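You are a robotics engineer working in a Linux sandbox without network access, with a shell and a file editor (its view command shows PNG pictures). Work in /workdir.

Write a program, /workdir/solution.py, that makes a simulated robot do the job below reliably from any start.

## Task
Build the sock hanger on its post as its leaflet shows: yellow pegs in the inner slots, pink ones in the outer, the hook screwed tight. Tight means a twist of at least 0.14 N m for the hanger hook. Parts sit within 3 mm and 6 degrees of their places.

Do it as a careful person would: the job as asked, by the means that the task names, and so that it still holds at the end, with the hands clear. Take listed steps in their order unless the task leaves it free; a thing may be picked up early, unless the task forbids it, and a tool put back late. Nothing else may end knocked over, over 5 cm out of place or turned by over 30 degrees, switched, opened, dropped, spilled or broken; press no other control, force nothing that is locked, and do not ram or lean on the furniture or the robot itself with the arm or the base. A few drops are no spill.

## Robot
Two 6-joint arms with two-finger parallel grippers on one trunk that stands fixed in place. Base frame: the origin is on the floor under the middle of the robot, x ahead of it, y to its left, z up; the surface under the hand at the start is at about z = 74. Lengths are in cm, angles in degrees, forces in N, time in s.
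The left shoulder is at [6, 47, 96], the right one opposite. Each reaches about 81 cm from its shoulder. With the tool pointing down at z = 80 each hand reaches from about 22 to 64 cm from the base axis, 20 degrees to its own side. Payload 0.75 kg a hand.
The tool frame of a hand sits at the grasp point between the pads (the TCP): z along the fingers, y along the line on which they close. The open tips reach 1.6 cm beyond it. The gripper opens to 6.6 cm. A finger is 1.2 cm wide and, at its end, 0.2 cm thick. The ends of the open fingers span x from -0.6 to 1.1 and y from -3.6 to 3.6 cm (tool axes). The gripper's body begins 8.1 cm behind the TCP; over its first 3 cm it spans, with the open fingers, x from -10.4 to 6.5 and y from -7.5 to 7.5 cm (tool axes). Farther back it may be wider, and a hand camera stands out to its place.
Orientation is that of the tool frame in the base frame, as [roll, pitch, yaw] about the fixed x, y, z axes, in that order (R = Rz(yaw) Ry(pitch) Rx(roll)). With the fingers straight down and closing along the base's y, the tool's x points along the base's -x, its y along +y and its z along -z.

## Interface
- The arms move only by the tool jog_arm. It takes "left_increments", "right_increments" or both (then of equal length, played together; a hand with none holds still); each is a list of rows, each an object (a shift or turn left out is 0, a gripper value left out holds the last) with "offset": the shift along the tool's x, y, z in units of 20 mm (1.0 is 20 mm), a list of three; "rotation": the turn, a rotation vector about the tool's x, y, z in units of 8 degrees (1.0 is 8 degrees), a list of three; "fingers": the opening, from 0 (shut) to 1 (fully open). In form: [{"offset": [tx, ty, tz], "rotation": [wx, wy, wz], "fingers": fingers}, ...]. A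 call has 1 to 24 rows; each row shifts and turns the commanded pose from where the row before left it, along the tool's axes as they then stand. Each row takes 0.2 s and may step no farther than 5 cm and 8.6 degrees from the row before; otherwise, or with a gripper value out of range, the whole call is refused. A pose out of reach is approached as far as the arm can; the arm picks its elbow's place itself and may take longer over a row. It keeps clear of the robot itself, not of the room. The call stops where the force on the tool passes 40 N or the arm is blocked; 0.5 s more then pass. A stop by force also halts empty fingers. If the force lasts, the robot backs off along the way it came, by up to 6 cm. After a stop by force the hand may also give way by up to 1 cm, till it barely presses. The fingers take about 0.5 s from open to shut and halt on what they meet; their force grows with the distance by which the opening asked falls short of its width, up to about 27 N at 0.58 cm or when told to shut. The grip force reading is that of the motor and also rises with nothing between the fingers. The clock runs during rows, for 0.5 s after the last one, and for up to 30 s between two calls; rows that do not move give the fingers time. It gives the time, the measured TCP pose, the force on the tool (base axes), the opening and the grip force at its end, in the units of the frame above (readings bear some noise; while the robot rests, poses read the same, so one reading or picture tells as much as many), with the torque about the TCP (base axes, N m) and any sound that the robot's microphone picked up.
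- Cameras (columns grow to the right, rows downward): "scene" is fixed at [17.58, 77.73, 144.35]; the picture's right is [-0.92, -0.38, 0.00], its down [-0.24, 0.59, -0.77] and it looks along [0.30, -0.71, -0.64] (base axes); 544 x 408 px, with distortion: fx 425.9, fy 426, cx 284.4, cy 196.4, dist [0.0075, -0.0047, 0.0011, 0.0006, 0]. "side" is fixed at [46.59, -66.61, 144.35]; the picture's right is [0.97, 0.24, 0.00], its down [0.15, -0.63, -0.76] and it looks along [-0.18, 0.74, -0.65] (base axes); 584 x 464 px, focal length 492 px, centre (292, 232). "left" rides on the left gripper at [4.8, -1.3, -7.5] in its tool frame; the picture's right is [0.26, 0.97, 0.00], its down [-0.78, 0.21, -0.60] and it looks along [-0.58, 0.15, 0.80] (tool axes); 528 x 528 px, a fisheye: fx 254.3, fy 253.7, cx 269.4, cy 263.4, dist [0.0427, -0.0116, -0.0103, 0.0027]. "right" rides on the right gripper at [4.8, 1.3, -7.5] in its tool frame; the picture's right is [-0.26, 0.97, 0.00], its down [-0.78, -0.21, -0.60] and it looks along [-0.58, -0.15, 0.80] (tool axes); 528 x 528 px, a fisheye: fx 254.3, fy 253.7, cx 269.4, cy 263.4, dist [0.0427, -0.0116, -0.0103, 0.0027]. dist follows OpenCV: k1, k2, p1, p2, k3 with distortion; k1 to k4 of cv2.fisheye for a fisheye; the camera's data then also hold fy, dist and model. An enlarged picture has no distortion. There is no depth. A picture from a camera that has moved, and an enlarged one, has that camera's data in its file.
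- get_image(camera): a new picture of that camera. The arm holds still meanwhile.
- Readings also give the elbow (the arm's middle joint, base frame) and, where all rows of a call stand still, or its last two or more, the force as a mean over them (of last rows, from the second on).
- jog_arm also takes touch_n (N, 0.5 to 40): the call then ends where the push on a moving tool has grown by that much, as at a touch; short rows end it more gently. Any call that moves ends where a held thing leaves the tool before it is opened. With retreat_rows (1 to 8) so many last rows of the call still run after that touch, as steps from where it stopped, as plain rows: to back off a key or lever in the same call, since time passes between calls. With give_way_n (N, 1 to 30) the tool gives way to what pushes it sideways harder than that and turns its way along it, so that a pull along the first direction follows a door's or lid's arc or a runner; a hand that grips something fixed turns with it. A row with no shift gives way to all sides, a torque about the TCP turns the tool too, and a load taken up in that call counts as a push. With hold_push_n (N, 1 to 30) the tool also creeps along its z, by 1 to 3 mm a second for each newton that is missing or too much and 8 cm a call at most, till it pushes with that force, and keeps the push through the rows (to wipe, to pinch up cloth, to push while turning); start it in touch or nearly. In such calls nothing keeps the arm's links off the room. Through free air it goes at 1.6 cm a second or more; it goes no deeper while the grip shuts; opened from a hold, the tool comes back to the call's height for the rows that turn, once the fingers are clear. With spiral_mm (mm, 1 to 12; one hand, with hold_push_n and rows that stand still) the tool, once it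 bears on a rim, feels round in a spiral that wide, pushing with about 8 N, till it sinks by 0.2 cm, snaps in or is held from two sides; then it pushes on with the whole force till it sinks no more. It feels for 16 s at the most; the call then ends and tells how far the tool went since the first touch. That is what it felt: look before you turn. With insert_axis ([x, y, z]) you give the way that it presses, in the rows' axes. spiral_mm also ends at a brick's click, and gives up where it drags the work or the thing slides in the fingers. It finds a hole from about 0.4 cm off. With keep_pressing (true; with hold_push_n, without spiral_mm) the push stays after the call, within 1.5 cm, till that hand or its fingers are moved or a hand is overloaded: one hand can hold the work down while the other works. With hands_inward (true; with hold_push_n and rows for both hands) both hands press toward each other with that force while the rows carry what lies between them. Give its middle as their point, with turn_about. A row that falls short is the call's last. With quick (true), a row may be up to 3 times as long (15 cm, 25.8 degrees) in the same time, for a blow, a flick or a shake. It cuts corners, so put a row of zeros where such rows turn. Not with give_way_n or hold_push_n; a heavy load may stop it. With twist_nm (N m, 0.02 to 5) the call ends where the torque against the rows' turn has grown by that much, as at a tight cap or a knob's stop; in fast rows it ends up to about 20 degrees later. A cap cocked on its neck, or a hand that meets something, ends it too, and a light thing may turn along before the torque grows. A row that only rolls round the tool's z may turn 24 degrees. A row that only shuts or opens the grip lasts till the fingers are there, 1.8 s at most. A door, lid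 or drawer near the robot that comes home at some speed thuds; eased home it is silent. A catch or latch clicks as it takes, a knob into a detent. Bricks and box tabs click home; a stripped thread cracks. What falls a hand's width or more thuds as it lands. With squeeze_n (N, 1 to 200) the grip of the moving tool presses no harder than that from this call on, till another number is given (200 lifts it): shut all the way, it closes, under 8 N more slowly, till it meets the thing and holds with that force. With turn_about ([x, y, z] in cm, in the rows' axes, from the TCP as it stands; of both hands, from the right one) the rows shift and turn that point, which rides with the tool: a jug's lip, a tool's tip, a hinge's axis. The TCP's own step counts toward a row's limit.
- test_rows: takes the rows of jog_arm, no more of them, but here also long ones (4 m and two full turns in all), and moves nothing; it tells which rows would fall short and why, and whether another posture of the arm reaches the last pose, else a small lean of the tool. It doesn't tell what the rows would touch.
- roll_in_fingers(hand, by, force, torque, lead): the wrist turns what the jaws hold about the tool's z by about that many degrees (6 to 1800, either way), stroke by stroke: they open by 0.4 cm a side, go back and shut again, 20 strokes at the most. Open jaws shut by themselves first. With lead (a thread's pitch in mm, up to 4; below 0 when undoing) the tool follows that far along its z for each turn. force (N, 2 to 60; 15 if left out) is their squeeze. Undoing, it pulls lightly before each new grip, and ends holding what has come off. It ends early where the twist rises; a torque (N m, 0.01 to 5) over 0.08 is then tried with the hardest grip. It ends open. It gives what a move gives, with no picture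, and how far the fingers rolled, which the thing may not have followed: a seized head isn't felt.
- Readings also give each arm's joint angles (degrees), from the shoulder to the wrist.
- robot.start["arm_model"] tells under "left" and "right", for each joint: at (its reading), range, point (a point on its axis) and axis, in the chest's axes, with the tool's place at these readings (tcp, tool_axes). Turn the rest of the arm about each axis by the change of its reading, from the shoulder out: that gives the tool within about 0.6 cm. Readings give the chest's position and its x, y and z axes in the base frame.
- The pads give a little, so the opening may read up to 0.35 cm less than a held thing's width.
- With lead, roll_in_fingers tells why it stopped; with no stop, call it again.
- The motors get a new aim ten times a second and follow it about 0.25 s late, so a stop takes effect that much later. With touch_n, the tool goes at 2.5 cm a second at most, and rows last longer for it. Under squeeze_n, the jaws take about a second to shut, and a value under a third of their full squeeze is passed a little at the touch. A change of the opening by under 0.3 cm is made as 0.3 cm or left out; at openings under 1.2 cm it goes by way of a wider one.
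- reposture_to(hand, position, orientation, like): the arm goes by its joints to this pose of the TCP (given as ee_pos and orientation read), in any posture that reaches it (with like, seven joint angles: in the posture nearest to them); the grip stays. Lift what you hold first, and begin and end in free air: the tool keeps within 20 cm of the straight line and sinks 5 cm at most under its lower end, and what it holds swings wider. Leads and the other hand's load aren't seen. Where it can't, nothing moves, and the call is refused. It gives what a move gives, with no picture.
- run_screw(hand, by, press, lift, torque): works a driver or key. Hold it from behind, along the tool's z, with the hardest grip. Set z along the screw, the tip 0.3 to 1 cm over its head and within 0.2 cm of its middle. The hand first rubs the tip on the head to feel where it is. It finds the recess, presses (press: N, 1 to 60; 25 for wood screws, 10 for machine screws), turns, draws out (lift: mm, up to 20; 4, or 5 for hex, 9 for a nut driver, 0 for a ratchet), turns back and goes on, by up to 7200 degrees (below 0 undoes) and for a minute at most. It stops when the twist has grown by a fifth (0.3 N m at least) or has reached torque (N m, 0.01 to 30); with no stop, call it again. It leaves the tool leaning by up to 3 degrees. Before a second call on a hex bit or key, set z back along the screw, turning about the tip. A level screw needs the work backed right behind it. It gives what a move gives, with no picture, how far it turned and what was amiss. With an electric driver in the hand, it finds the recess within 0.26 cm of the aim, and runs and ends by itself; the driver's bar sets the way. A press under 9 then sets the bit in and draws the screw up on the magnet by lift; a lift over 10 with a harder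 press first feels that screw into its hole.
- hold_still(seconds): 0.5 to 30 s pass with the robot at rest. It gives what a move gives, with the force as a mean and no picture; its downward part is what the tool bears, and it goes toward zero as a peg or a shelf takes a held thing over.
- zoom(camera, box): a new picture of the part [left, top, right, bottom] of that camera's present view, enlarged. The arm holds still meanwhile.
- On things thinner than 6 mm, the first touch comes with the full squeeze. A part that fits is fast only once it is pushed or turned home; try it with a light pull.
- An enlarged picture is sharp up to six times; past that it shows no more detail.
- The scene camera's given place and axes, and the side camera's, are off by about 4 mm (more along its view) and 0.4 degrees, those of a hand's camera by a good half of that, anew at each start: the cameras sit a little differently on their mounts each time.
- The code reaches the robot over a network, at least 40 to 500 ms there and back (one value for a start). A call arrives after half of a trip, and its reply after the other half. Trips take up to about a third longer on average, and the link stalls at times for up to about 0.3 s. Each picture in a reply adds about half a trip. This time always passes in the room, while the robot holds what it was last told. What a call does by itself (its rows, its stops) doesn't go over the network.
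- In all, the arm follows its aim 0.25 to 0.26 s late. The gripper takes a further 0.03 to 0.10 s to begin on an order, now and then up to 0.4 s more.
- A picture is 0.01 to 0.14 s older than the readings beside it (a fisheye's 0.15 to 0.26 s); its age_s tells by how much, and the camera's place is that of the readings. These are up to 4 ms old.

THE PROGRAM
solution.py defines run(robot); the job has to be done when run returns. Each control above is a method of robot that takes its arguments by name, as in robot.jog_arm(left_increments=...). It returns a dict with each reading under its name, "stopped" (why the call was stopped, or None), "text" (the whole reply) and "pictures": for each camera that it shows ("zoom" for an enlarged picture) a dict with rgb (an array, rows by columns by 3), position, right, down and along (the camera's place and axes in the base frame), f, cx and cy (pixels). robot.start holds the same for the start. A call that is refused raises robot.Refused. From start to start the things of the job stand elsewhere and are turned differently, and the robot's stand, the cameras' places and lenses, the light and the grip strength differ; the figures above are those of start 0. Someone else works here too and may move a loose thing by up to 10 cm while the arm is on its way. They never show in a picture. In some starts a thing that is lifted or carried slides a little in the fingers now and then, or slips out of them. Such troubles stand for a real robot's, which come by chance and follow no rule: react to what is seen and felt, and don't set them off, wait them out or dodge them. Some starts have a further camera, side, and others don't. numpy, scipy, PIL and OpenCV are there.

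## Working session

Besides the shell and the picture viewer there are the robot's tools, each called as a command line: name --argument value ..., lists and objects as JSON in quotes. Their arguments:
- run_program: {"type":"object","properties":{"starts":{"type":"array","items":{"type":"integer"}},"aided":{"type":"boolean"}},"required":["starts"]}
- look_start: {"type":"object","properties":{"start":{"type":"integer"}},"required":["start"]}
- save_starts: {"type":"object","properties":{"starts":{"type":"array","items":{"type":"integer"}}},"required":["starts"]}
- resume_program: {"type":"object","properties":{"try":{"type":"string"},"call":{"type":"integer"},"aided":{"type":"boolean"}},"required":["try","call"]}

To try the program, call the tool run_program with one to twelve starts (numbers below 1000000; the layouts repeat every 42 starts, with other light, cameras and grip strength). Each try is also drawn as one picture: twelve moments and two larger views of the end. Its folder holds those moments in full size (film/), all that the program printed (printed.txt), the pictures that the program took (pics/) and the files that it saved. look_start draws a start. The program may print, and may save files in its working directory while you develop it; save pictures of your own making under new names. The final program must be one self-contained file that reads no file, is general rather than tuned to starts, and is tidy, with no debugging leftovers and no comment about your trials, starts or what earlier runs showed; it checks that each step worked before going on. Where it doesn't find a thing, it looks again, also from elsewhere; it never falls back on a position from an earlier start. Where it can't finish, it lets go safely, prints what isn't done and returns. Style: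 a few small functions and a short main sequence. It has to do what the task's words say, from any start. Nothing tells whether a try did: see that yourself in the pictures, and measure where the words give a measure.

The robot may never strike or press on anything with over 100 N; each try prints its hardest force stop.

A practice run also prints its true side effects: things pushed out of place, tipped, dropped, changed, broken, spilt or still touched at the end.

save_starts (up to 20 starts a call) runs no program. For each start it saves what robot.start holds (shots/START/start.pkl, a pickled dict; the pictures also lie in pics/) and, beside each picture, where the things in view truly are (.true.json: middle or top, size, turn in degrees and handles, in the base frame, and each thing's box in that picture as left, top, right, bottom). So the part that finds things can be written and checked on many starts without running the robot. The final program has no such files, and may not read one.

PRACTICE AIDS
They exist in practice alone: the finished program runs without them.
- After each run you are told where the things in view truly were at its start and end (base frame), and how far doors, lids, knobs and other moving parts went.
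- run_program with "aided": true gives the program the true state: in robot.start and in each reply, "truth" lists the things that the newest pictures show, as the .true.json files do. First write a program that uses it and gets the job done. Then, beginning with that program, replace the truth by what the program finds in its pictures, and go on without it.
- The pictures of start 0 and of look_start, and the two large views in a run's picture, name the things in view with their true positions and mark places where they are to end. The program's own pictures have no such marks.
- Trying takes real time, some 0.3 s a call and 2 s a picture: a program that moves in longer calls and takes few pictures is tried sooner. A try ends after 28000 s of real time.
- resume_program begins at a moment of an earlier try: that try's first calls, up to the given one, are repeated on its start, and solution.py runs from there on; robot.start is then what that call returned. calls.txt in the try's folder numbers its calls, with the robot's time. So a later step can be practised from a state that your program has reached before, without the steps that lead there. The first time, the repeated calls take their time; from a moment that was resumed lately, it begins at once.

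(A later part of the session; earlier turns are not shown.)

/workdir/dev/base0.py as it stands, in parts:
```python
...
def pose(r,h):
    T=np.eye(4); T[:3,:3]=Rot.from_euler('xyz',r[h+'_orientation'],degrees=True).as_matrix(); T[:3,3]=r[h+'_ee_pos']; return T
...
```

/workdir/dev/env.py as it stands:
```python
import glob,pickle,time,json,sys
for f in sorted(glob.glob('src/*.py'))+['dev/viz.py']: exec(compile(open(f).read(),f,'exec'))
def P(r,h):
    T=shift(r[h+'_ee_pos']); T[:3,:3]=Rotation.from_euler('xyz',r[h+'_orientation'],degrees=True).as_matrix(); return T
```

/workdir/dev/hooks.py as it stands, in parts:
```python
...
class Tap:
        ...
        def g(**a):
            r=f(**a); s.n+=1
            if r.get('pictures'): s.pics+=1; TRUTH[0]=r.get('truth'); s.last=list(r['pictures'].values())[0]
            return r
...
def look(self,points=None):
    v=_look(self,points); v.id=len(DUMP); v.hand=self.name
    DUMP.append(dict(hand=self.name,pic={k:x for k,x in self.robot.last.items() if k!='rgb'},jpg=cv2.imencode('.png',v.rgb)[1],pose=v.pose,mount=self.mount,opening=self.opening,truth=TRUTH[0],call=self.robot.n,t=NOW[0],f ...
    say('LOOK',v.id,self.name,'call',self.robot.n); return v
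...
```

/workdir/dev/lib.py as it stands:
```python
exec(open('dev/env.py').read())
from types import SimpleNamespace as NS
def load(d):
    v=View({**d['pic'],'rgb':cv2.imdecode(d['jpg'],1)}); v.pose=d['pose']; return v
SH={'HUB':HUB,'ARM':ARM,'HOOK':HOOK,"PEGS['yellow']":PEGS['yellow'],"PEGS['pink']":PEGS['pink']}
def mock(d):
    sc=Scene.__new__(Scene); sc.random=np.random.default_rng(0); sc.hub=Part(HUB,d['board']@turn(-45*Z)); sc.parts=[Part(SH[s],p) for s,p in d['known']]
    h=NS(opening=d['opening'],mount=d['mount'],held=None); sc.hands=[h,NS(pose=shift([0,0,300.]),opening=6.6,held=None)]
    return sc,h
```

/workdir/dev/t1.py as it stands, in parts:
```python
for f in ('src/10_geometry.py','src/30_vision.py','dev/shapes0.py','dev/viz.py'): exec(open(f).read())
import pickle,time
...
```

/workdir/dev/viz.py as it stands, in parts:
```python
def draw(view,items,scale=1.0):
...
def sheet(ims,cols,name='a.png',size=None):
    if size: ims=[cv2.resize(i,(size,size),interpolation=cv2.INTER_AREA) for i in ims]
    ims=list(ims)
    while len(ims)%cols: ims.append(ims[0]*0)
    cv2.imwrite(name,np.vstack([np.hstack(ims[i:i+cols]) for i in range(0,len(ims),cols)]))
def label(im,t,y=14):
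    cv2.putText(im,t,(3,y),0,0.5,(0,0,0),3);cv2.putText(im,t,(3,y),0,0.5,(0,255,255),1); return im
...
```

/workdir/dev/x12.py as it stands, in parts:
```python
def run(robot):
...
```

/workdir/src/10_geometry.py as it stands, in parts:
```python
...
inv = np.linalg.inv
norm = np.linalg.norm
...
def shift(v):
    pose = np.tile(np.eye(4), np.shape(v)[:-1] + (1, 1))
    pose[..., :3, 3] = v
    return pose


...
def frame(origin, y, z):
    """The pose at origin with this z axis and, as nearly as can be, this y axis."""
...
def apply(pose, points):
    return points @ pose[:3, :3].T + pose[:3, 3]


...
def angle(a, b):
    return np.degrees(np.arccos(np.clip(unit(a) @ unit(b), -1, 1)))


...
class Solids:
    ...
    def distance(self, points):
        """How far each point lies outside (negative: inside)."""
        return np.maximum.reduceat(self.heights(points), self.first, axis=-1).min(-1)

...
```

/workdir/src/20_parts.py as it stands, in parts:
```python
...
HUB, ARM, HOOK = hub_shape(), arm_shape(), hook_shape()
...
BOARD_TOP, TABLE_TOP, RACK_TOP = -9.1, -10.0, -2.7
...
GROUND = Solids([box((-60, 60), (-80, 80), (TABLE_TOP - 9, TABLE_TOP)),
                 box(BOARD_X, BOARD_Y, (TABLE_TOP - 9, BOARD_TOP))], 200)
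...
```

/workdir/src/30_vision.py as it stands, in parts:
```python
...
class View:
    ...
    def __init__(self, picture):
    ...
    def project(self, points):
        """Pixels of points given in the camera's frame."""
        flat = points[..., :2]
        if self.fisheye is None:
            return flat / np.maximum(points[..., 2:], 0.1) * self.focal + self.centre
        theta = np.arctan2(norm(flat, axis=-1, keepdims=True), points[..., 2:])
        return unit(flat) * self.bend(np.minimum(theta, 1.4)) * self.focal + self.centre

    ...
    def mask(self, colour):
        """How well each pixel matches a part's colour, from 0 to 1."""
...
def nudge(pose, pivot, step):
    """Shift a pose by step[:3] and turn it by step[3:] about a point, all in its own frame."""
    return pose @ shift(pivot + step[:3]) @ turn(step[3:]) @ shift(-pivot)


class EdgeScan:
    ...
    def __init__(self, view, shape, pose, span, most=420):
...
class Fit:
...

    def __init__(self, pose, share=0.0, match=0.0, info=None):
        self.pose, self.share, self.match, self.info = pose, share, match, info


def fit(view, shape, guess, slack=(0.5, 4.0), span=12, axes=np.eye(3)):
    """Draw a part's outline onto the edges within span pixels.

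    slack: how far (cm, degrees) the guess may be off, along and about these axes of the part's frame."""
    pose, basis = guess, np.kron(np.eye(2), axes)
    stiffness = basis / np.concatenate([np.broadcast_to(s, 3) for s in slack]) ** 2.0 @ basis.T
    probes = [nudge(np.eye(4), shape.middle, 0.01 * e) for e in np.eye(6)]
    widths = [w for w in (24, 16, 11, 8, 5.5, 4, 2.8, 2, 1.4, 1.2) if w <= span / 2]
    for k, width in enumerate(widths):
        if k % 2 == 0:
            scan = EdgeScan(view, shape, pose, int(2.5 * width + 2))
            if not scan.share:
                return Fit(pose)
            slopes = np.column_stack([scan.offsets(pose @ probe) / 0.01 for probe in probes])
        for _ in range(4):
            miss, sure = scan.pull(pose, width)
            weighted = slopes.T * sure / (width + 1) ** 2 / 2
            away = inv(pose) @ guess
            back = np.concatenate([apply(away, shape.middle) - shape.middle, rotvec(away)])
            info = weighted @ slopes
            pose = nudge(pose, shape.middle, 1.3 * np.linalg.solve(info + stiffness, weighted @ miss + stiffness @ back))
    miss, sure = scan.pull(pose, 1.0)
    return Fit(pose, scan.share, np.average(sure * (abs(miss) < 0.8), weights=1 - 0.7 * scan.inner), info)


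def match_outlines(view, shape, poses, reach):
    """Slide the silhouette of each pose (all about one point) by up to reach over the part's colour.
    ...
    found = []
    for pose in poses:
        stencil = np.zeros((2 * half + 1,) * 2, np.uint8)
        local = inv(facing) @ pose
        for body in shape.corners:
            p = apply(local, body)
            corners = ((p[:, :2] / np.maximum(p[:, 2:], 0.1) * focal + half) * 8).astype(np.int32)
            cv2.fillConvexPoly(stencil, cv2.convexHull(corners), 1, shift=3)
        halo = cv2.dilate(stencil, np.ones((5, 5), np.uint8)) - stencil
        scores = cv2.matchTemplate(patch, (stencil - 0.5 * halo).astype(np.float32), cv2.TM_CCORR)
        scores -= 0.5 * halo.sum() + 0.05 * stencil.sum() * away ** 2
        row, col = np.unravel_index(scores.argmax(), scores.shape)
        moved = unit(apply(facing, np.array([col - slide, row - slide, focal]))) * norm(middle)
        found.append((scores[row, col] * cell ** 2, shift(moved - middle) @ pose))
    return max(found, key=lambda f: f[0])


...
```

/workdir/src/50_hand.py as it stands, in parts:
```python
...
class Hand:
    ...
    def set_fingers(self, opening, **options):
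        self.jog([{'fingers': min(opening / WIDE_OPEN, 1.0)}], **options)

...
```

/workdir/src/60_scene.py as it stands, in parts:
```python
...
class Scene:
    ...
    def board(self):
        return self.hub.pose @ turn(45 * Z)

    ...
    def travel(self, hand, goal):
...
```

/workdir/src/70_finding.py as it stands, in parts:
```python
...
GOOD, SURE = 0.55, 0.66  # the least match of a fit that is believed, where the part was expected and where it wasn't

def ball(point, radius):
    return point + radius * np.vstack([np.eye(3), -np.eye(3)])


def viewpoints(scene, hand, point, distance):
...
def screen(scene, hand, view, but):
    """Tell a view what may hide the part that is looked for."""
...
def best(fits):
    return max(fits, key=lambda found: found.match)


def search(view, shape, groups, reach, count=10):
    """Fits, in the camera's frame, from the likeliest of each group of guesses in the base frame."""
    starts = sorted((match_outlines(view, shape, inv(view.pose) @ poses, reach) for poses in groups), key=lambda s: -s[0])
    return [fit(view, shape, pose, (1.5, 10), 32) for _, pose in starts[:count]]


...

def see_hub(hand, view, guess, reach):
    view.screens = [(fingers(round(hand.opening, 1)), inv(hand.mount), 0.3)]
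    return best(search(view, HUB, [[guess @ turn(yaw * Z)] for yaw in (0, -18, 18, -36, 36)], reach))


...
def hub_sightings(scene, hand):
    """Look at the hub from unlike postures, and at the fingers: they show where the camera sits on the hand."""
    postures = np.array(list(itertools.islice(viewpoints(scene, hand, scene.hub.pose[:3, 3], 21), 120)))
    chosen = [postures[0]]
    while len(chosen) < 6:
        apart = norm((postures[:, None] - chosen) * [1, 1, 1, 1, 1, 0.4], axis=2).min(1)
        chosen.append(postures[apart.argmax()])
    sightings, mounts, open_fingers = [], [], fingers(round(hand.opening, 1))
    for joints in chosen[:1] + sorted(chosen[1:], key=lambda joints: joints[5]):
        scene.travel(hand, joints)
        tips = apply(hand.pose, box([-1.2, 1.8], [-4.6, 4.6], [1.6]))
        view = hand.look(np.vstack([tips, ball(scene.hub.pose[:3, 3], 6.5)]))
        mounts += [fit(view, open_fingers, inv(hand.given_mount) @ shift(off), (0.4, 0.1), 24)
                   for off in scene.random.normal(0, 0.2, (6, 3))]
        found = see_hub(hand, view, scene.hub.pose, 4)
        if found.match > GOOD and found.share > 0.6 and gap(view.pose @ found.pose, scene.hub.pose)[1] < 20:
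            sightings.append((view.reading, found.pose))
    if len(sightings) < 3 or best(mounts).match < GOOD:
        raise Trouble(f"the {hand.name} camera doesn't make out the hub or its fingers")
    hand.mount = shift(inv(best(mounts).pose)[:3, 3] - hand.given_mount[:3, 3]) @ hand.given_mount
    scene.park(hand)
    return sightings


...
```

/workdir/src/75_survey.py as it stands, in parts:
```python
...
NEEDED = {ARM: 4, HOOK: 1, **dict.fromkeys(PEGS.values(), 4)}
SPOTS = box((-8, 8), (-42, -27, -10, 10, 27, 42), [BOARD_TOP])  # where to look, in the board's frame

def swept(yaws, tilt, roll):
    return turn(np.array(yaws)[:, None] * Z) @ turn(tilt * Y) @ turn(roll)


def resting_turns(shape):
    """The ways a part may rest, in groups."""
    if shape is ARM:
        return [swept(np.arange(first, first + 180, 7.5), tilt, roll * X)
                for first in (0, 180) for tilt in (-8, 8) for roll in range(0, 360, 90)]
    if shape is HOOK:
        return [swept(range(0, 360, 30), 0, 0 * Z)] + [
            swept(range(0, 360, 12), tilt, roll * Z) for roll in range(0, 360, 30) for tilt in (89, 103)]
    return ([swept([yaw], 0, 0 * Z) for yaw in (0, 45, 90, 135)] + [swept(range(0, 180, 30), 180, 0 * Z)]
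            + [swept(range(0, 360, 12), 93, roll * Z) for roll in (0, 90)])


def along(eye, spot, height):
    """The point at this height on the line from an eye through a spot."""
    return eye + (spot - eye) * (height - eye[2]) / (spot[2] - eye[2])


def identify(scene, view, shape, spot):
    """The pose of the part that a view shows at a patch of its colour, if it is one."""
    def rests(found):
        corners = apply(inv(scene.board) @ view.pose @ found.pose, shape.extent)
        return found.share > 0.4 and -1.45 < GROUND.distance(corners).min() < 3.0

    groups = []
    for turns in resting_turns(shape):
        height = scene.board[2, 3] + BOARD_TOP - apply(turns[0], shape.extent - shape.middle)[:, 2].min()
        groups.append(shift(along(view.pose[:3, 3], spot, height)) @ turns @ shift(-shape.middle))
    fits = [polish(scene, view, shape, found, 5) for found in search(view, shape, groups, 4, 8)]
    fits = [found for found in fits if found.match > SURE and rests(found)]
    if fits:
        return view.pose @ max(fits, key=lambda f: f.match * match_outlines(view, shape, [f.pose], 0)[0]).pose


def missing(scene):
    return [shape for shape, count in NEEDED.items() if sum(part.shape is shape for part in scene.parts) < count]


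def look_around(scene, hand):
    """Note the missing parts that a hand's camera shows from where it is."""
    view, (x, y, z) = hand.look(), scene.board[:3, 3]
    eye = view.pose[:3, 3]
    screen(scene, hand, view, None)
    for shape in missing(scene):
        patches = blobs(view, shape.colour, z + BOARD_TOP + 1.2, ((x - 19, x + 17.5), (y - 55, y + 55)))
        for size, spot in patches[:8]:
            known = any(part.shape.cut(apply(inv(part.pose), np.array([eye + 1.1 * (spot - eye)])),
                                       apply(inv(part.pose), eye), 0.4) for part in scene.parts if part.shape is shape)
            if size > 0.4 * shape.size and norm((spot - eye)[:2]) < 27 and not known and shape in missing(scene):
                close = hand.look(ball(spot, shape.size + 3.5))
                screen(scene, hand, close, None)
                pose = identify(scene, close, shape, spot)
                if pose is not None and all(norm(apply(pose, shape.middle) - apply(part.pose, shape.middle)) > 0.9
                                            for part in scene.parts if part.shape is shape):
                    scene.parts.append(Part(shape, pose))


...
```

View /workdir/a.png

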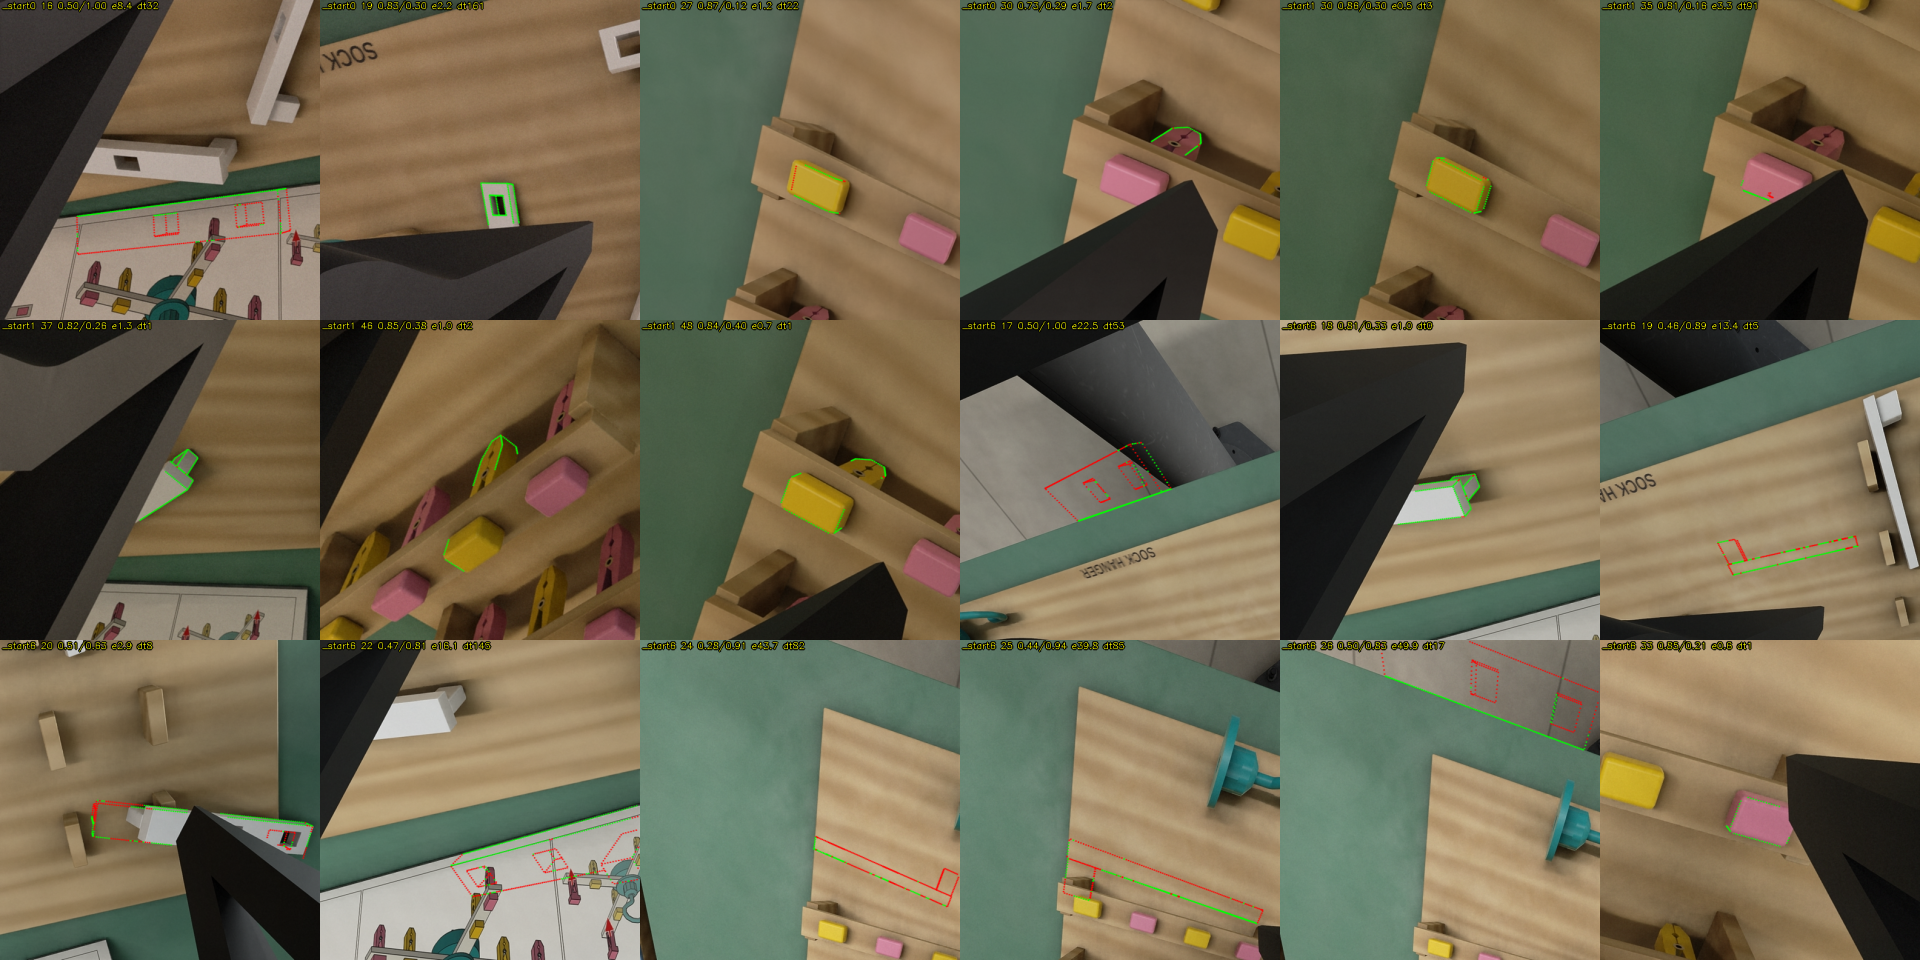

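```bash
cd /workdir && python - <<'E'
s=open('src/30_vision.py').read()
s=s.replace("""    def __init__(self, pose, share=0.0, match=0.0, info=None):
        self.pose, self.share, self.match, self.info = pose, share, match, info
""","""    def __init__(self, pose, share=0.0, match=0.0, info=None):
        self.pose, self.share, self.match, self.info = pose, share, match, info
""")
s=s.replace("weights=1 - 0.7 * scan.inner), info)","weights=1 - 0.7 * scan.inner),\n               info / 100 + stiffness)")
open('src/30_vision.py','w').write(s)
s=open('src/70_finding.py').read()
a=s.index('def search'); b=s.index('def see_hub')
s=s[:a]+'''def search(view, shape, groups, reach, count=10, slack=LYING):
    """Fits, in the camera's frame, from the likeliest of each group of guesses in the base frame."""
    starts = sorted((match_outlines(view, shape, inv(view.pose) @ poses, reach) for poses in groups), key=lambda s: -s[0])
    return [fit(view, shape, pose, slack, 32) for _, pose in starts[:count]]


def polish(scene, view, shape, found, slack):
    """Try again from poses that would look much the same."""
    for _ in range(5 if found.share else 0):
        guess = nudge(found.pose, shape.middle, scene.random.multivariate_normal(np.zeros(6), inv(found.info)))
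        found = best([found, fit(view, shape, guess, slack, 12)])
    return found


'''+s[b:]
s=s.replace("\n\n\ndef ball","\nLYING, STANDING = (1.5, 10), ((1.5, 1.5, 0.2), (0.5, 0.5, 15))  # how far off a first guess may be\n\n\ndef ball",1)
open('src/70_finding.py','w').write(s)
s=open('src/75_survey.py').read()
a=s.index('def resting_turns'); b=s.index('def along')
s=s[:a]+'''def lying_turns(shape):
    """The ways a part may lie, in groups."""
    if shape is ARM:
        return [swept(np.arange(first, first + 180, 7.5), tilt, roll * X)
                for first in (0, 180) for tilt in (-8, 8) for roll in range(0, 360, 90)]
    if shape is HOOK:
        return [swept(range(0, 360, 12), tilt, roll * Z) for roll in range(0, 360, 30) for tilt in (89, 103)]
    return [swept(range(0, 360, 12), tilt, roll * Z) for tilt, roll in ((93, 0), (93, 90), (180, 0))]


'''+s[b:]
a=s.index('def identify'); b=s.index('def missing')
s=s[:a]+'''def identify(scene, view, shape, spot):
    """The pose of the part that a view shows at a patch of its colour, if it is one."""
    def laid(turns, floor):
        height = scene.board[2, 3] + floor - apply(turns[0], shape.extent - shape.middle)[:, 2].min()
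        return shift(along(view.pose[:3, 3], spot, height)) @ turns @ shift(-shape.middle)

    def fits(groups, count, slack):
        return [polish(scene, view, shape, found, slack) for found in search(view, shape, groups, 4, count, slack)]

    def rests(found):
        corners = apply(inv(scene.board) @ view.pose @ found.pose, shape.extent)
        return -1.6 < GROUND.distance(corners).min() < 3.0 and corners[:, 0].mean() > AREA[0][0]

    found = fits([laid(turns, BOARD_TOP) for turns in lying_turns(shape)], 8, LYING)
    if shape is not ARM:
        floor = BOARD_TOP if shape is HOOK else RACK_TOP + shape.low[2]
        found += fits([laid(swept([yaw], 0, 0 * Z), floor) for yaw in range(0, 360, 24)], 3, STANDING)
    found = [f for f in found if f.match > SURE and f.share > (0.6 if shape is ARM else 0.4) and rests(f)]
    if found:
        return view.pose @ max(found, key=lambda f: f.match ** 2 * match_outlines(view, shape, [f.pose], 0)[0]).pose


'''+s[b:]
s=s.replace("SPOTS = box","AREA = np.array([[-19, 19], [-55, 55]])  # where parts may lie, in the board's frame\nSPOTS = box")
s=s.replace("view, (x, y, z) = hand.look(), scene.board[:3, 3]","view = hand.look()").replace("z + BOARD_TOP + 1.2, ((x - 19, x + 17.5), (y - 55, y + 55)))","scene.board[2, 3] + BOARD_TOP + 1.2, AREA + scene.board[:2, 3:])")
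open('src/75_survey.py','w').write(s)
E
cat > dev/u6.py <<'E'
exec(open('dev/lib.py').read())
from multiprocessing import Pool
cv2.setNumThreads(1)
def one(run):
    out=[]; only=sys.argv[2] if len(sys.argv)>2 else ''
    D=pickle.load(open(run+'/views.pkl','rb')); TT=[t for d in D for t in d['truth'] or []]
    for i,d in enumerate(D):
        if 'spot' not in d or only not in d['fits'][0][0]: continue
        sc,h=mock(d); v=load(d); shape=SH[d['fits'][0][0]]; screen(sc,h,v,None); t0=time.time()
        T=identify(sc,v,shape,d['spot']); name={ARM:'hanger arm',HOOK:'hook'}.get(shape,shape.colour+' peg')
        if T is None: out.append((run[-7:],i,name,d['ok'],None)); continue
        f=fit(v,shape,inv(v.pose)@T,span=3); c=apply(T,shape.middle)
        t=min([t for t in TT if name in t['name']],key=lambda t:norm(c-t['centre']))
        out.append((run[-7:],i,name,d['ok'],(f.match,f.share,norm(c-t['centre']),angle(T[:3,2],Z)-t['tilt'],match_outlines(v,shape,[f.pose],0)[0])))
    return out
if __name__=='__main__':
    R=sum(Pool(2).map(one,sorted(glob.glob(sys.argv[1]))),[])
    for r in R:
        if (r[4] is None and r[3]) or (r[4] and (r[4][2]>1.3 or abs(r[4][3])>6)): print(*r[:4],np.array(r[4] or []))
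    for k in ('arm','hook','peg'):
        a=np.array([r[4] for r in R if k in r[2] and r[4]])
        if len(a): print(k,len(a),'of',sum(k in r[2] for r in R),'med',np.median(abs(a),0),'min',abs(a).min(0))
E
export OMP_NUM_THREADS=1 OPENBLAS_NUM_THREADS=1; time python dev/u6.py 'runs/020_*'
```

```text
_start0 29 pink peg True []
_start0 36 hanger arm True [  0.71   1.     1.96 163.48  21.82]
_start1 20 hanger arm True [ 0.66  1.    1.31  3.09 21.66]
_start1 39 hanger arm True []
_start1 51 pink peg True []
_start3 23 yellow peg True []
_start5 18 hanger arm True [ 0.69  0.78  0.73 87.86  1.77]
_start6 31 yellow peg True []
_start6 41 hanger arm True []
_start7 16 hanger arm True [ 0.83  1.    1.43 -0.28 29.52]
_start7 17 hanger arm True [ 0.68  0.94  1.61 11.31 28.6 ]
_start7 20 hanger arm True [ 0.75  0.77  1.   11.67 19.14]
_start7 36 pink peg True [ 0.72  0.43  1.79  2.25 -3.03]
_start7 39 pink peg True [0.78 0.52 1.39 0.61 1.59]
_start9 15 hanger arm True [ 0.78  0.91  0.67  6.34 26.25]
arm 46 of 76 med [ 0.79  0.96  0.54  0.86 24.3 ] min [0.66 0.6  0.15 0.01 1.77]
hook 12 of 12 med [ 0.79  0.97  0.66  0.26 13.05] min [0.72 0.92 0.11 0.02 8.04]
peg 111 of 123 med [0.79 0.51 0.71 0.66 2.28] min [0.68 0.39 0.09 0.04 0.19]
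real	4m54.367s
user	8m58.835s
sys	0m14.210s
```

```bash
cd /workdir && cat > dev/u9.py <<'E'
exec(open('dev/lib.py').read())
ims=[]
for run,i in eval(sys.argv[1]):
    D=pickle.load(open('runs/020_start%d/views.pkl'%run,'rb')); d=D[i]; sc,h=mock(d); v=load(d); shape=SH[d['fits'][0][0]]; screen(sc,h,v,None); spot=d['spot']
    groups = [shift(along(v.pose[:3, 3], spot, sc.board[2, 3] + BOARD_TOP - apply(turns[0], shape.extent - shape.middle)[:, 2].min())) @ turns @ shift(-shape.middle) for turns in lying_turns(shape)]
    starts = sorted((match_outlines(v, shape, inv(v.pose) @ poses, 4) for poses in groups), key=lambda s: -s[0])[:8]
    fs=[fit(v,shape,p,(1.5,10),32) for s,p in starts]; gs=[]
    for (s,p),f in zip(starts,fs):
        T=v.pose@f.pose; g=polish(sc,v,shape,f,LYING); U=v.pose@g.pose; gs.append(g)
        print(i,'%.1f'%s,'m %.2f s %.2f'%(f.match,f.share),T[2,:3],'| %.2f'%g.match,'%.1f'%match_outlines(v,shape,[g.pose],0)[0],apply(U,shape.middle),U[2,:3])
    ims+=[draw(v,[(shape,best(gs).pose)]),cv2.cvtColor((v.mask(shape.colour)*255).astype(np.uint8),cv2.COLOR_GRAY2RGB)]
sheet(ims,4,size=450)
E
python dev/u9.py "((0,36),(5,18),(7,17),(1,39))"
```

```text
36 22.9 m 0.37 s 0.93 [0.28 0.09 0.96] | 0.41 19.5 [55.69 17.02 81.68] [0.46 0.2  0.86]
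36 21.9 m 0.41 s 0.87 [ 0.15 -0.09  0.98] | 0.41 20.2 [56.31 16.49 80.54] [ 0.15 -0.09  0.98]
36 21.8 m 0.36 s 0.93 [-0.13 -0.04  0.99] | 0.45 15.1 [54.33 18.4  83.9 ] [-0.08 -0.15  0.98]
36 21.2 m 0.39 s 0.82 [-0.11  0.07  0.99] | 0.40 19.4 [55.74 16.48 81.46] [-0.28  0.13  0.95]
36 17.4 m 0.70 s 1.00 [-0.14 -0.01 -0.99] | 0.71 21.9 [53.36 13.8  77.4 ] [-0.13 -0.01 -0.99]
36 16.7 m 0.37 s 0.91 [-0.07  0.02 -1.  ] | 0.40 18.9 [56.65 17.08 81.82] [-0.03  0.06 -1.  ]
36 15.8 m 0.39 s 0.80 [ 0.12 -0.08 -0.99] | 0.41 15.2 [55.53 17.64 83.57] [ 0.07 -0.09 -0.99]
36 15.5 m 0.62 s 1.00 [-0.06 -0.83 -0.56] | 0.64 21.6 [52.6  14.09 76.92] [-0.07 -0.82 -0.57]
18 2.4 m 0.68 s 0.77 [ 0.25  0.95 -0.19] | 0.77 0.4 [58.09 40.35 78.17] [ 0.49  0.85 -0.19]
18 1.2 m 0.72 s 0.59 [-0.23 -0.01  0.97] | 0.75 5.1 [59.3  41.88 74.38] [-0.22  0.01  0.98]
18 1.0 m 0.66 s 0.51 [-0.23  0.17 -0.96] | 0.73 0.6 [55.89 39.28 82.76] [-0.37  0.18 -0.91]
18 0.6 m 0.55 s 0.45 [ 0.33 -0.73 -0.59] | 0.62 1.7 [57.42 40.22 77.65] [ 0.53 -0.42 -0.74]
18 0.5 m 0.43 s 0.76 [-0.13  0.99 -0.09] | 0.45 -0.4 [58.2  39.37 75.59] [-0.23  0.97 -0.09]
18 0.0 m 0.70 s 0.56 [0.22 0.17 0.96] | 0.70 2.3 [57.78 40.19 76.96] [0.22 0.18 0.96]
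18 0.0 m 0.65 s 0.55 [ 0.11 -0.03  0.99] | 0.71 1.8 [57.86 40.13 76.45] [0.27 0.19 0.95]
18 -0.1 m 0.68 s 0.77 [-0.24 -0.95 -0.19] | 0.69 1.5 [59.23 41.27 75.72] [-0.22 -0.96 -0.19]
17 26.0 m 0.62 s 0.95 [0.01 0.06 1.  ] | 0.69 28.5 [54.24 30.07 77.16] [0.03 0.19 0.98]
17 25.0 m 0.64 s 0.95 [0.02 0.06 1.  ] | 0.68 28.6 [54.25 30.08 77.11] [0.02 0.19 0.98]
17 24.6 m 0.56 s 0.96 [ 0.02 -0.06 -1.  ] | 0.71 23.0 [53.89 30.25 79.11] [ 0.   -0.2  -0.98]
17 23.7 m 0.68 s 0.92 [-0.07 -0.08  0.99] | 0.68 23.3 [54.05 30.13 77.35] [-0.07 -0.08  0.99]
17 21.5 m 0.56 s 0.95 [ 0.01 -0.06 -1.  ] | 0.66 23.1 [53.9  30.26 79.1 ] [ 0.01 -0.19 -0.98]
17 21.2 m 0.56 s 0.89 [-0.07  0.13 -0.99] | 0.64 20.2 [53.93 30.33 79.34] [-0.07  0.1  -0.99]
17 18.1 m 0.64 s 0.90 [-0.06  0.1  -0.99] | 0.65 20.1 [53.93 30.33 79.36] [-0.07  0.1  -0.99]
17 17.6 m 0.67 s 0.92 [-0.06 -0.08  0.99] | 0.67 23.6 [54.05 30.13 77.32] [-0.06 -0.08  0.99]
39 6.9 m 0.80 s 0.56 [-0.15 -0.    0.99] | 0.81 12.3 [56.62 19.73 75.52] [-0.14 -0.    0.99]
39 4.9 m 0.57 s 0.54 [ 0.12 -0.04 -0.99] | 0.72 9.1 [56.75 19.55 77.58] [-0.15 -0.03 -0.99]
39 4.7 m 0.72 s 0.59 [-0.15 -0.02 -0.99] | 0.73 8.9 [56.75 19.55 77.58] [-0.15 -0.03 -0.99]
39 3.4 m 0.57 s 0.64 [-0.02 -0.01  1.  ] | 0.60 8.1 [55.64 21.07 77.06] [0.16 0.25 0.96]
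39 2.8 m 0.59 s 0.56 [ 0.15 -0.16 -0.98] | 0.60 6.1 [56.24 21.05 78.87] [ 0.15 -0.25 -0.96]
39 2.6 m 0.58 s 0.66 [0.16 0.16 0.97] | 0.61 8.4 [55.66 20.99 76.97] [0.15 0.25 0.96]
39 2.5 m 0.80 s 0.55 [-0.14 -0.    0.99] | 0.81 12.4 [56.63 19.68 75.43] [-0.14 -0.    0.99]
39 1.6 m 0.55 s 0.55 [ 0.02  0.01 -1.  ] | 0.64 6.6 [56.86 19.9  78.04] [ 0.32 -0.25 -0.91]
```

View /workdir/a.png

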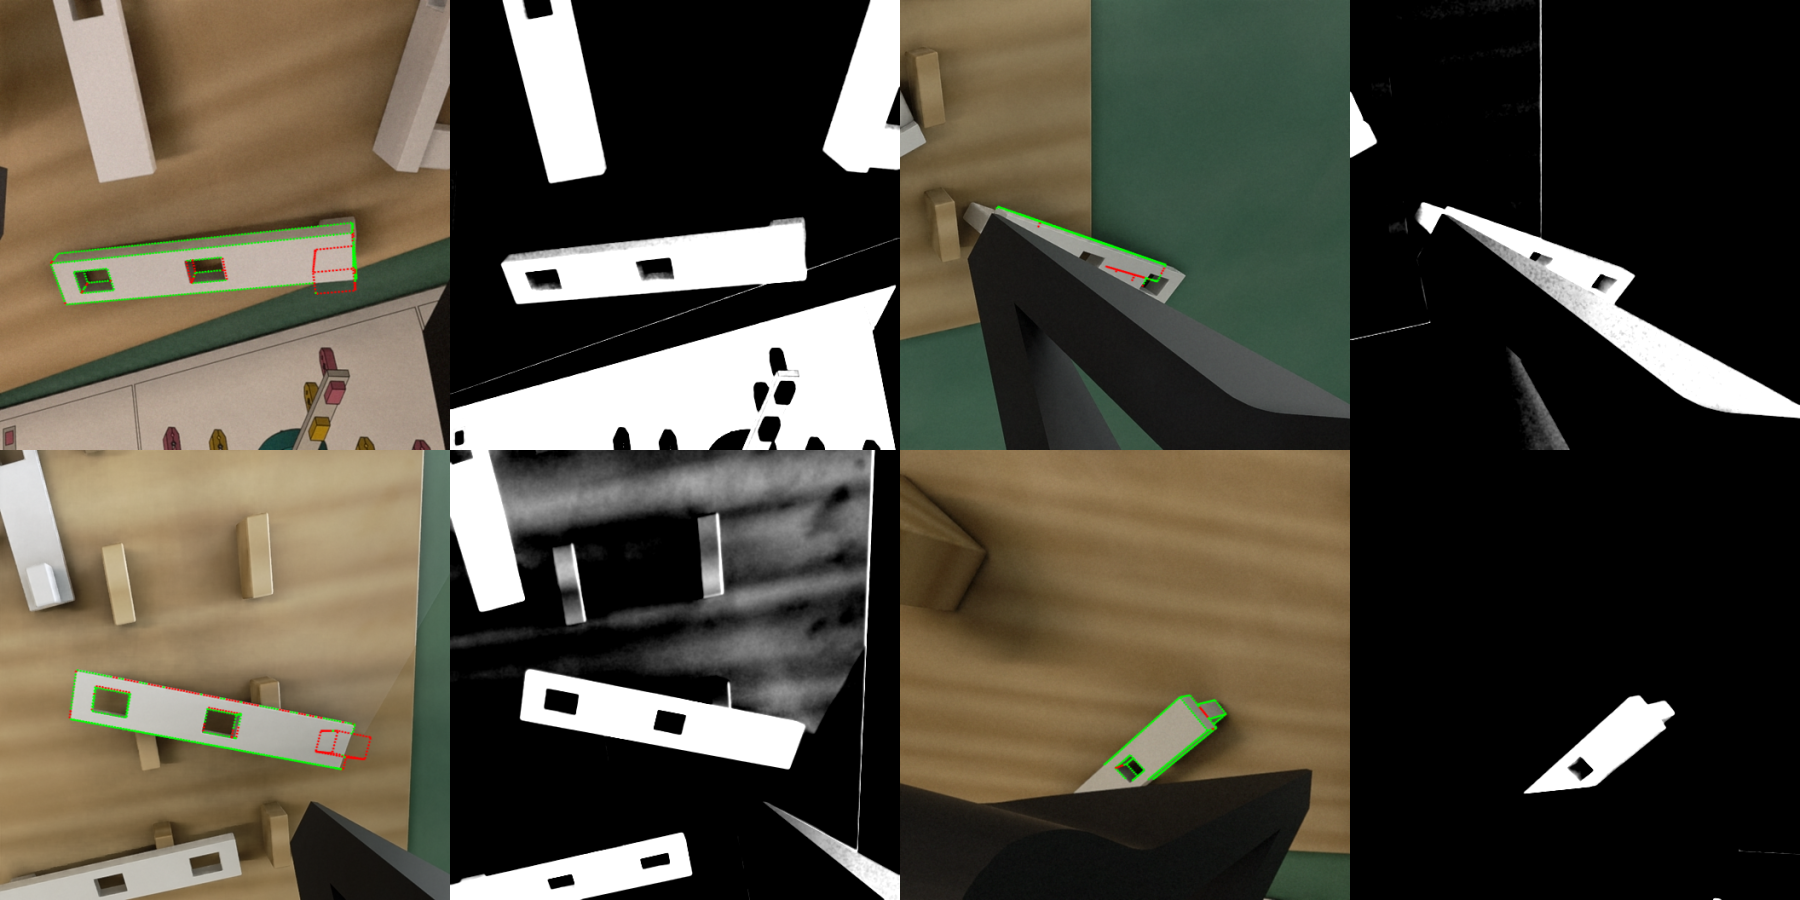

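```bash
cd /workdir && cat > dev/u10.py <<'E'
exec(open('dev/lib.py').read())
D=pickle.load(open('runs/020_start7/views.pkl','rb')); d=D[17]; sc,h=mock(d); v=load(d); screen(sc,h,v,None); p=d['fits'][0][1]; ims=[]
for r in (-24,-20,-16,-12,-8,-4,0,4):
    g=nudge(p,np.array([8,0,1.]),np.array([0,0,0,r,0,0.])); f=fit(v,ARM,g,(1.5,(0.1,10,10)),8); T=v.pose@f.pose; print(r,'%.2f'%f.match,T[2,:3],apply(T,ARM.middle))
    if r in (-12,0):
        im=draw(v,[(ARM,f.pose)],3); ims.append(im[700:1250,200:1350])
cv2.imwrite('a.png',np.vstack(ims))
E
python dev/u10.py
```

```text
-24 0.45 [ 0.03 -0.22  0.97] [53.73 30.28 77.17]
-20 0.42 [-0.02 -0.15  0.99] [53.95 30.27 76.72]
-16 0.64 [-0.01 -0.08  1.  ] [54.01 30.23 76.77]
-12 0.75 [ 0.01 -0.01  1.  ] [54.03 30.19 76.93]
-8 0.62 [0.02 0.06 1.  ] [54.07 30.15 77.05]
-4 0.52 [0.01 0.12 0.99] [54.17 30.12 77.03]
0 0.67 [0.02 0.19 0.98] [54.25 30.08 77.11]
4 0.55 [0.01 0.26 0.97] [54.33 30.06 77.08]
```

View /workdir/a.png

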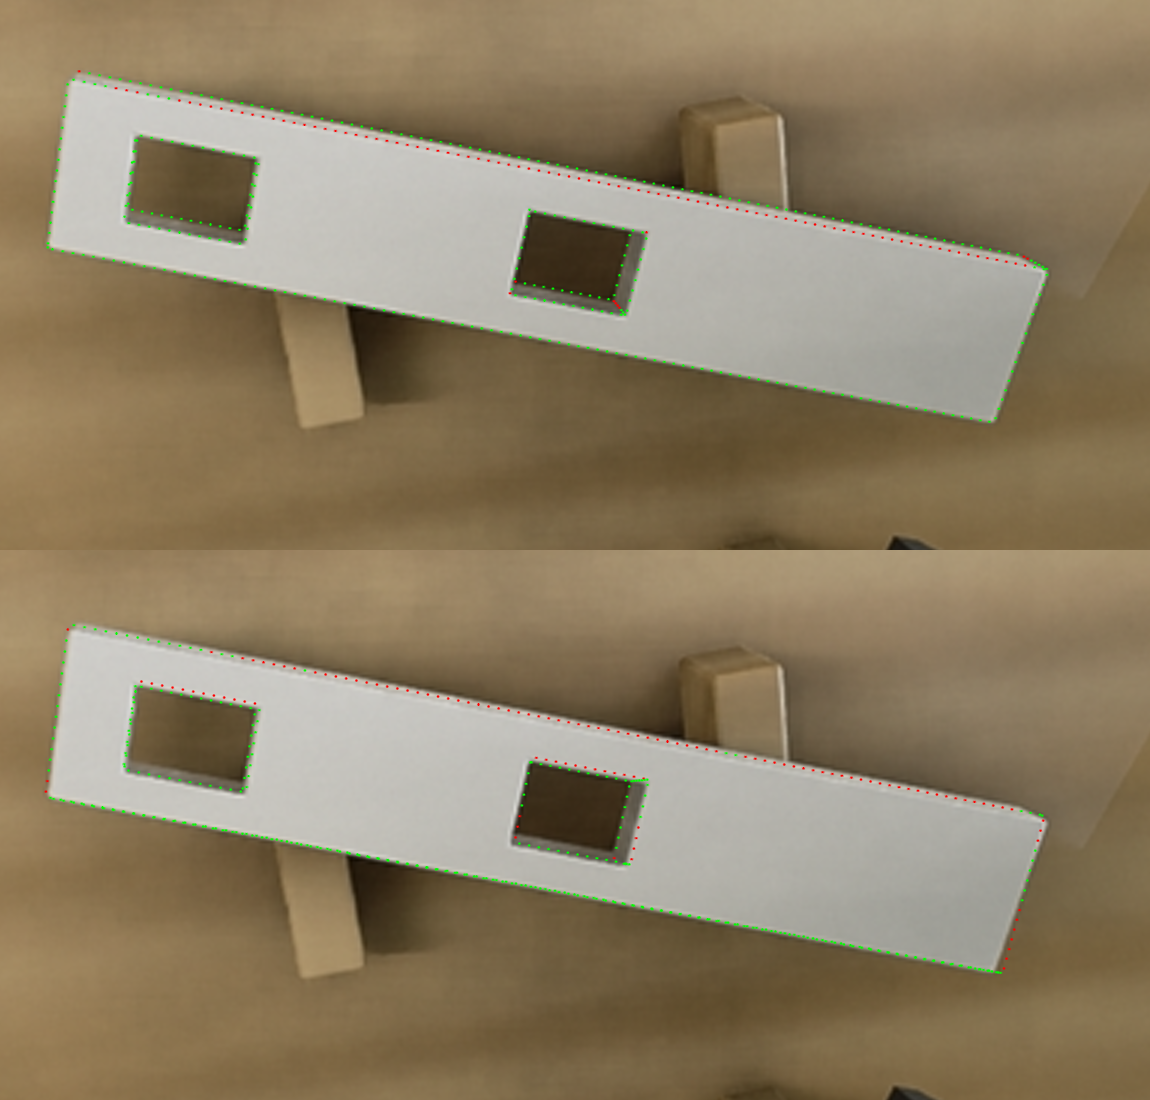

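```bash
cd /workdir && python - <<'E'
s=open('src/70_finding.py').read()
a=s.index("    return [fit(view, shape, pose, slack, 32)"); b=s.index('def see_hub')
s=s[:a]+'''    return [best(fit(view, shape, pose, slack, span) for span in (12, 32)) for _, pose in starts[:count]]


def polish(scene, view, shape, found, slack, rounds):
    """Try again from poses that would look much the same."""
    for _ in range(rounds if found.share else 0):
        step = scene.random.multivariate_normal(np.zeros(6), inv(found.info)) * scene.random.uniform(0.5, 2)
        found = best([found, fit(view, shape, nudge(found.pose, shape.middle, step), slack, 12)])
    return found


'''+s[b:]
open('src/70_finding.py','w').write(s)
s=open('src/75_survey.py').read()
s=s.replace("""        return [polish(scene, view, shape, found, slack) for found in search(view, shape, groups, 4, count, slack)]
""","""        found = search(view, shape, groups, 4, count, slack)
        return [polish(scene, view, shape, f, slack, int(100 * max(0, f.match - 0.5))) for f in found]
""")
s=s.replace("            scene.travel(hand, joints)\n","            hand.set_fingers(1.0)\n            scene.travel(hand, joints)\n")
s=s.replace("f.share > (0.6 if shape is ARM else 0.4)","f.share > (0.8 if shape is ARM else 0.35)")
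open('src/75_survey.py','w').write(s)
E
sed -i 's/polish(sc,v,shape,f,LYING)/polish(sc,v,shape,f,LYING,int(100*max(0,f.match-0.5)))/; s/fs=\[fit(v,shape,p,(1.5,10),32) for s,p in starts\]/fs=[best(fit(v,shape,p,(1.5,10),k) for k in (12,32)) for s,p in starts]/' dev/u9.py; time python dev/u9.py "((0,36),(7,17),(7,20))" | awk 'NR%8<4 && NR%8>0'; ls runs/020_start0/ runs/018_start0
```

```text
36 22.9 m 0.37 s 0.93 [0.28 0.09 0.96] | 0.37 21.1 [56.68 16.66 79.94] [0.28 0.09 0.96]
36 21.9 m 0.41 s 0.87 [ 0.15 -0.09  0.98] | 0.41 20.2 [56.31 16.49 80.54] [ 0.15 -0.09  0.98]
36 21.8 m 0.37 s 0.98 [-0.07 -0.01  1.  ] | 0.37 21.9 [57.23 15.24 78.87] [-0.07 -0.01  1.  ]
17 26.0 m 0.62 s 0.95 [0.01 0.06 1.  ] | 0.72 28.4 [54.27 30.09 77.06] [0.01 0.2  0.98]
17 25.0 m 0.64 s 0.95 [0.02 0.06 1.  ] | 0.76 28.4 [54.28 30.09 77.05] [0.   0.2  0.98]
17 24.6 m 0.56 s 0.95 [ 0.02 -0.06 -1.  ] | 0.71 22.8 [53.89 30.24 79.11] [-0.   -0.2  -0.98]
20 10.8 m 0.71 s 0.61 [-0.18 -0.13 -0.97] | 0.74 17.1 [48.16 16.36 77.97] [-0.18 -0.14 -0.97]
20 10.8 m 0.55 s 0.76 [ 0.01 -0.17 -0.99] | 0.59 10.8 [46.67 18.35 78.12] [-0.07 -0.26 -0.96]
20 9.4 m 0.59 s 0.83 [ 0.25  0.14 -0.96] | 0.61 11.7 [44.92 19.72 76.91] [ 0.26  0.14 -0.96]
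runs/018_start0:
calls.txt
film
film.png
log.txt
pics
printed.txt
solution.py
state_104.pkl
state_106.pkl
state_90.pkl
views.pkl

runs/020_start0/:
calls.txt
film
film.png
log.txt
pics
printed.txt
solution.py
state_75.pkl
truth.pkl
views.pkl
real	0m5.867s
user	0m6.013s
sys	0m0.059s
```

```bash
cd /workdir && sed -i 's/halo = cv2.dilate(stencil, np.ones((5, 5), np.uint8))/halo = cv2.dilate(stencil, np.ones((9, 9), np.uint8))/' src/30_vision.py && python dev/u9.py "((0,36),)" | head -3; cat > dev/u10.py <<'E'
exec(open('dev/lib.py').read())
ims=[]
for n in range(12):
    D=pickle.load(open('runs/020_start%d/views.pkl'%n,'rb'))
    for d in D:
        if d.get('ok') and d['fits'][0][0]=='HOOK':
            v=load(d); p=d['fits'][0][1]; T=v.pose@p; c=v.project(apply(p,HOOK.middle)).astype(int); r=150; x0,y0=np.clip(c-r,0,528-2*r)
            ims.append(label(np.ascontiguousarray(v.rgb[y0:y0+2*r,x0:x0+2*r,::-1]),'%d up %s'%(n,T[2,:3])))
sheet(ims,6,size=320)
E
python dev/u10.py
```

```text
36 20.2 m 0.78 s 1.00 [-0.16  0.02  0.99] | 0.79 25.2 [53.39 14.05 75.51] [-0.16  0.02  0.99]
36 18.0 m 0.50 s 1.00 [-0.03 -0.    1.  ] | 0.50 21.6 [53.41 14.46 75.65] [-0.03 -0.    1.  ]
36 17.3 m 0.70 s 1.00 [-0.14 -0.01 -0.99] | 0.71 21.4 [53.35 13.8  77.4 ] [-0.13 -0.01 -0.99]
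```

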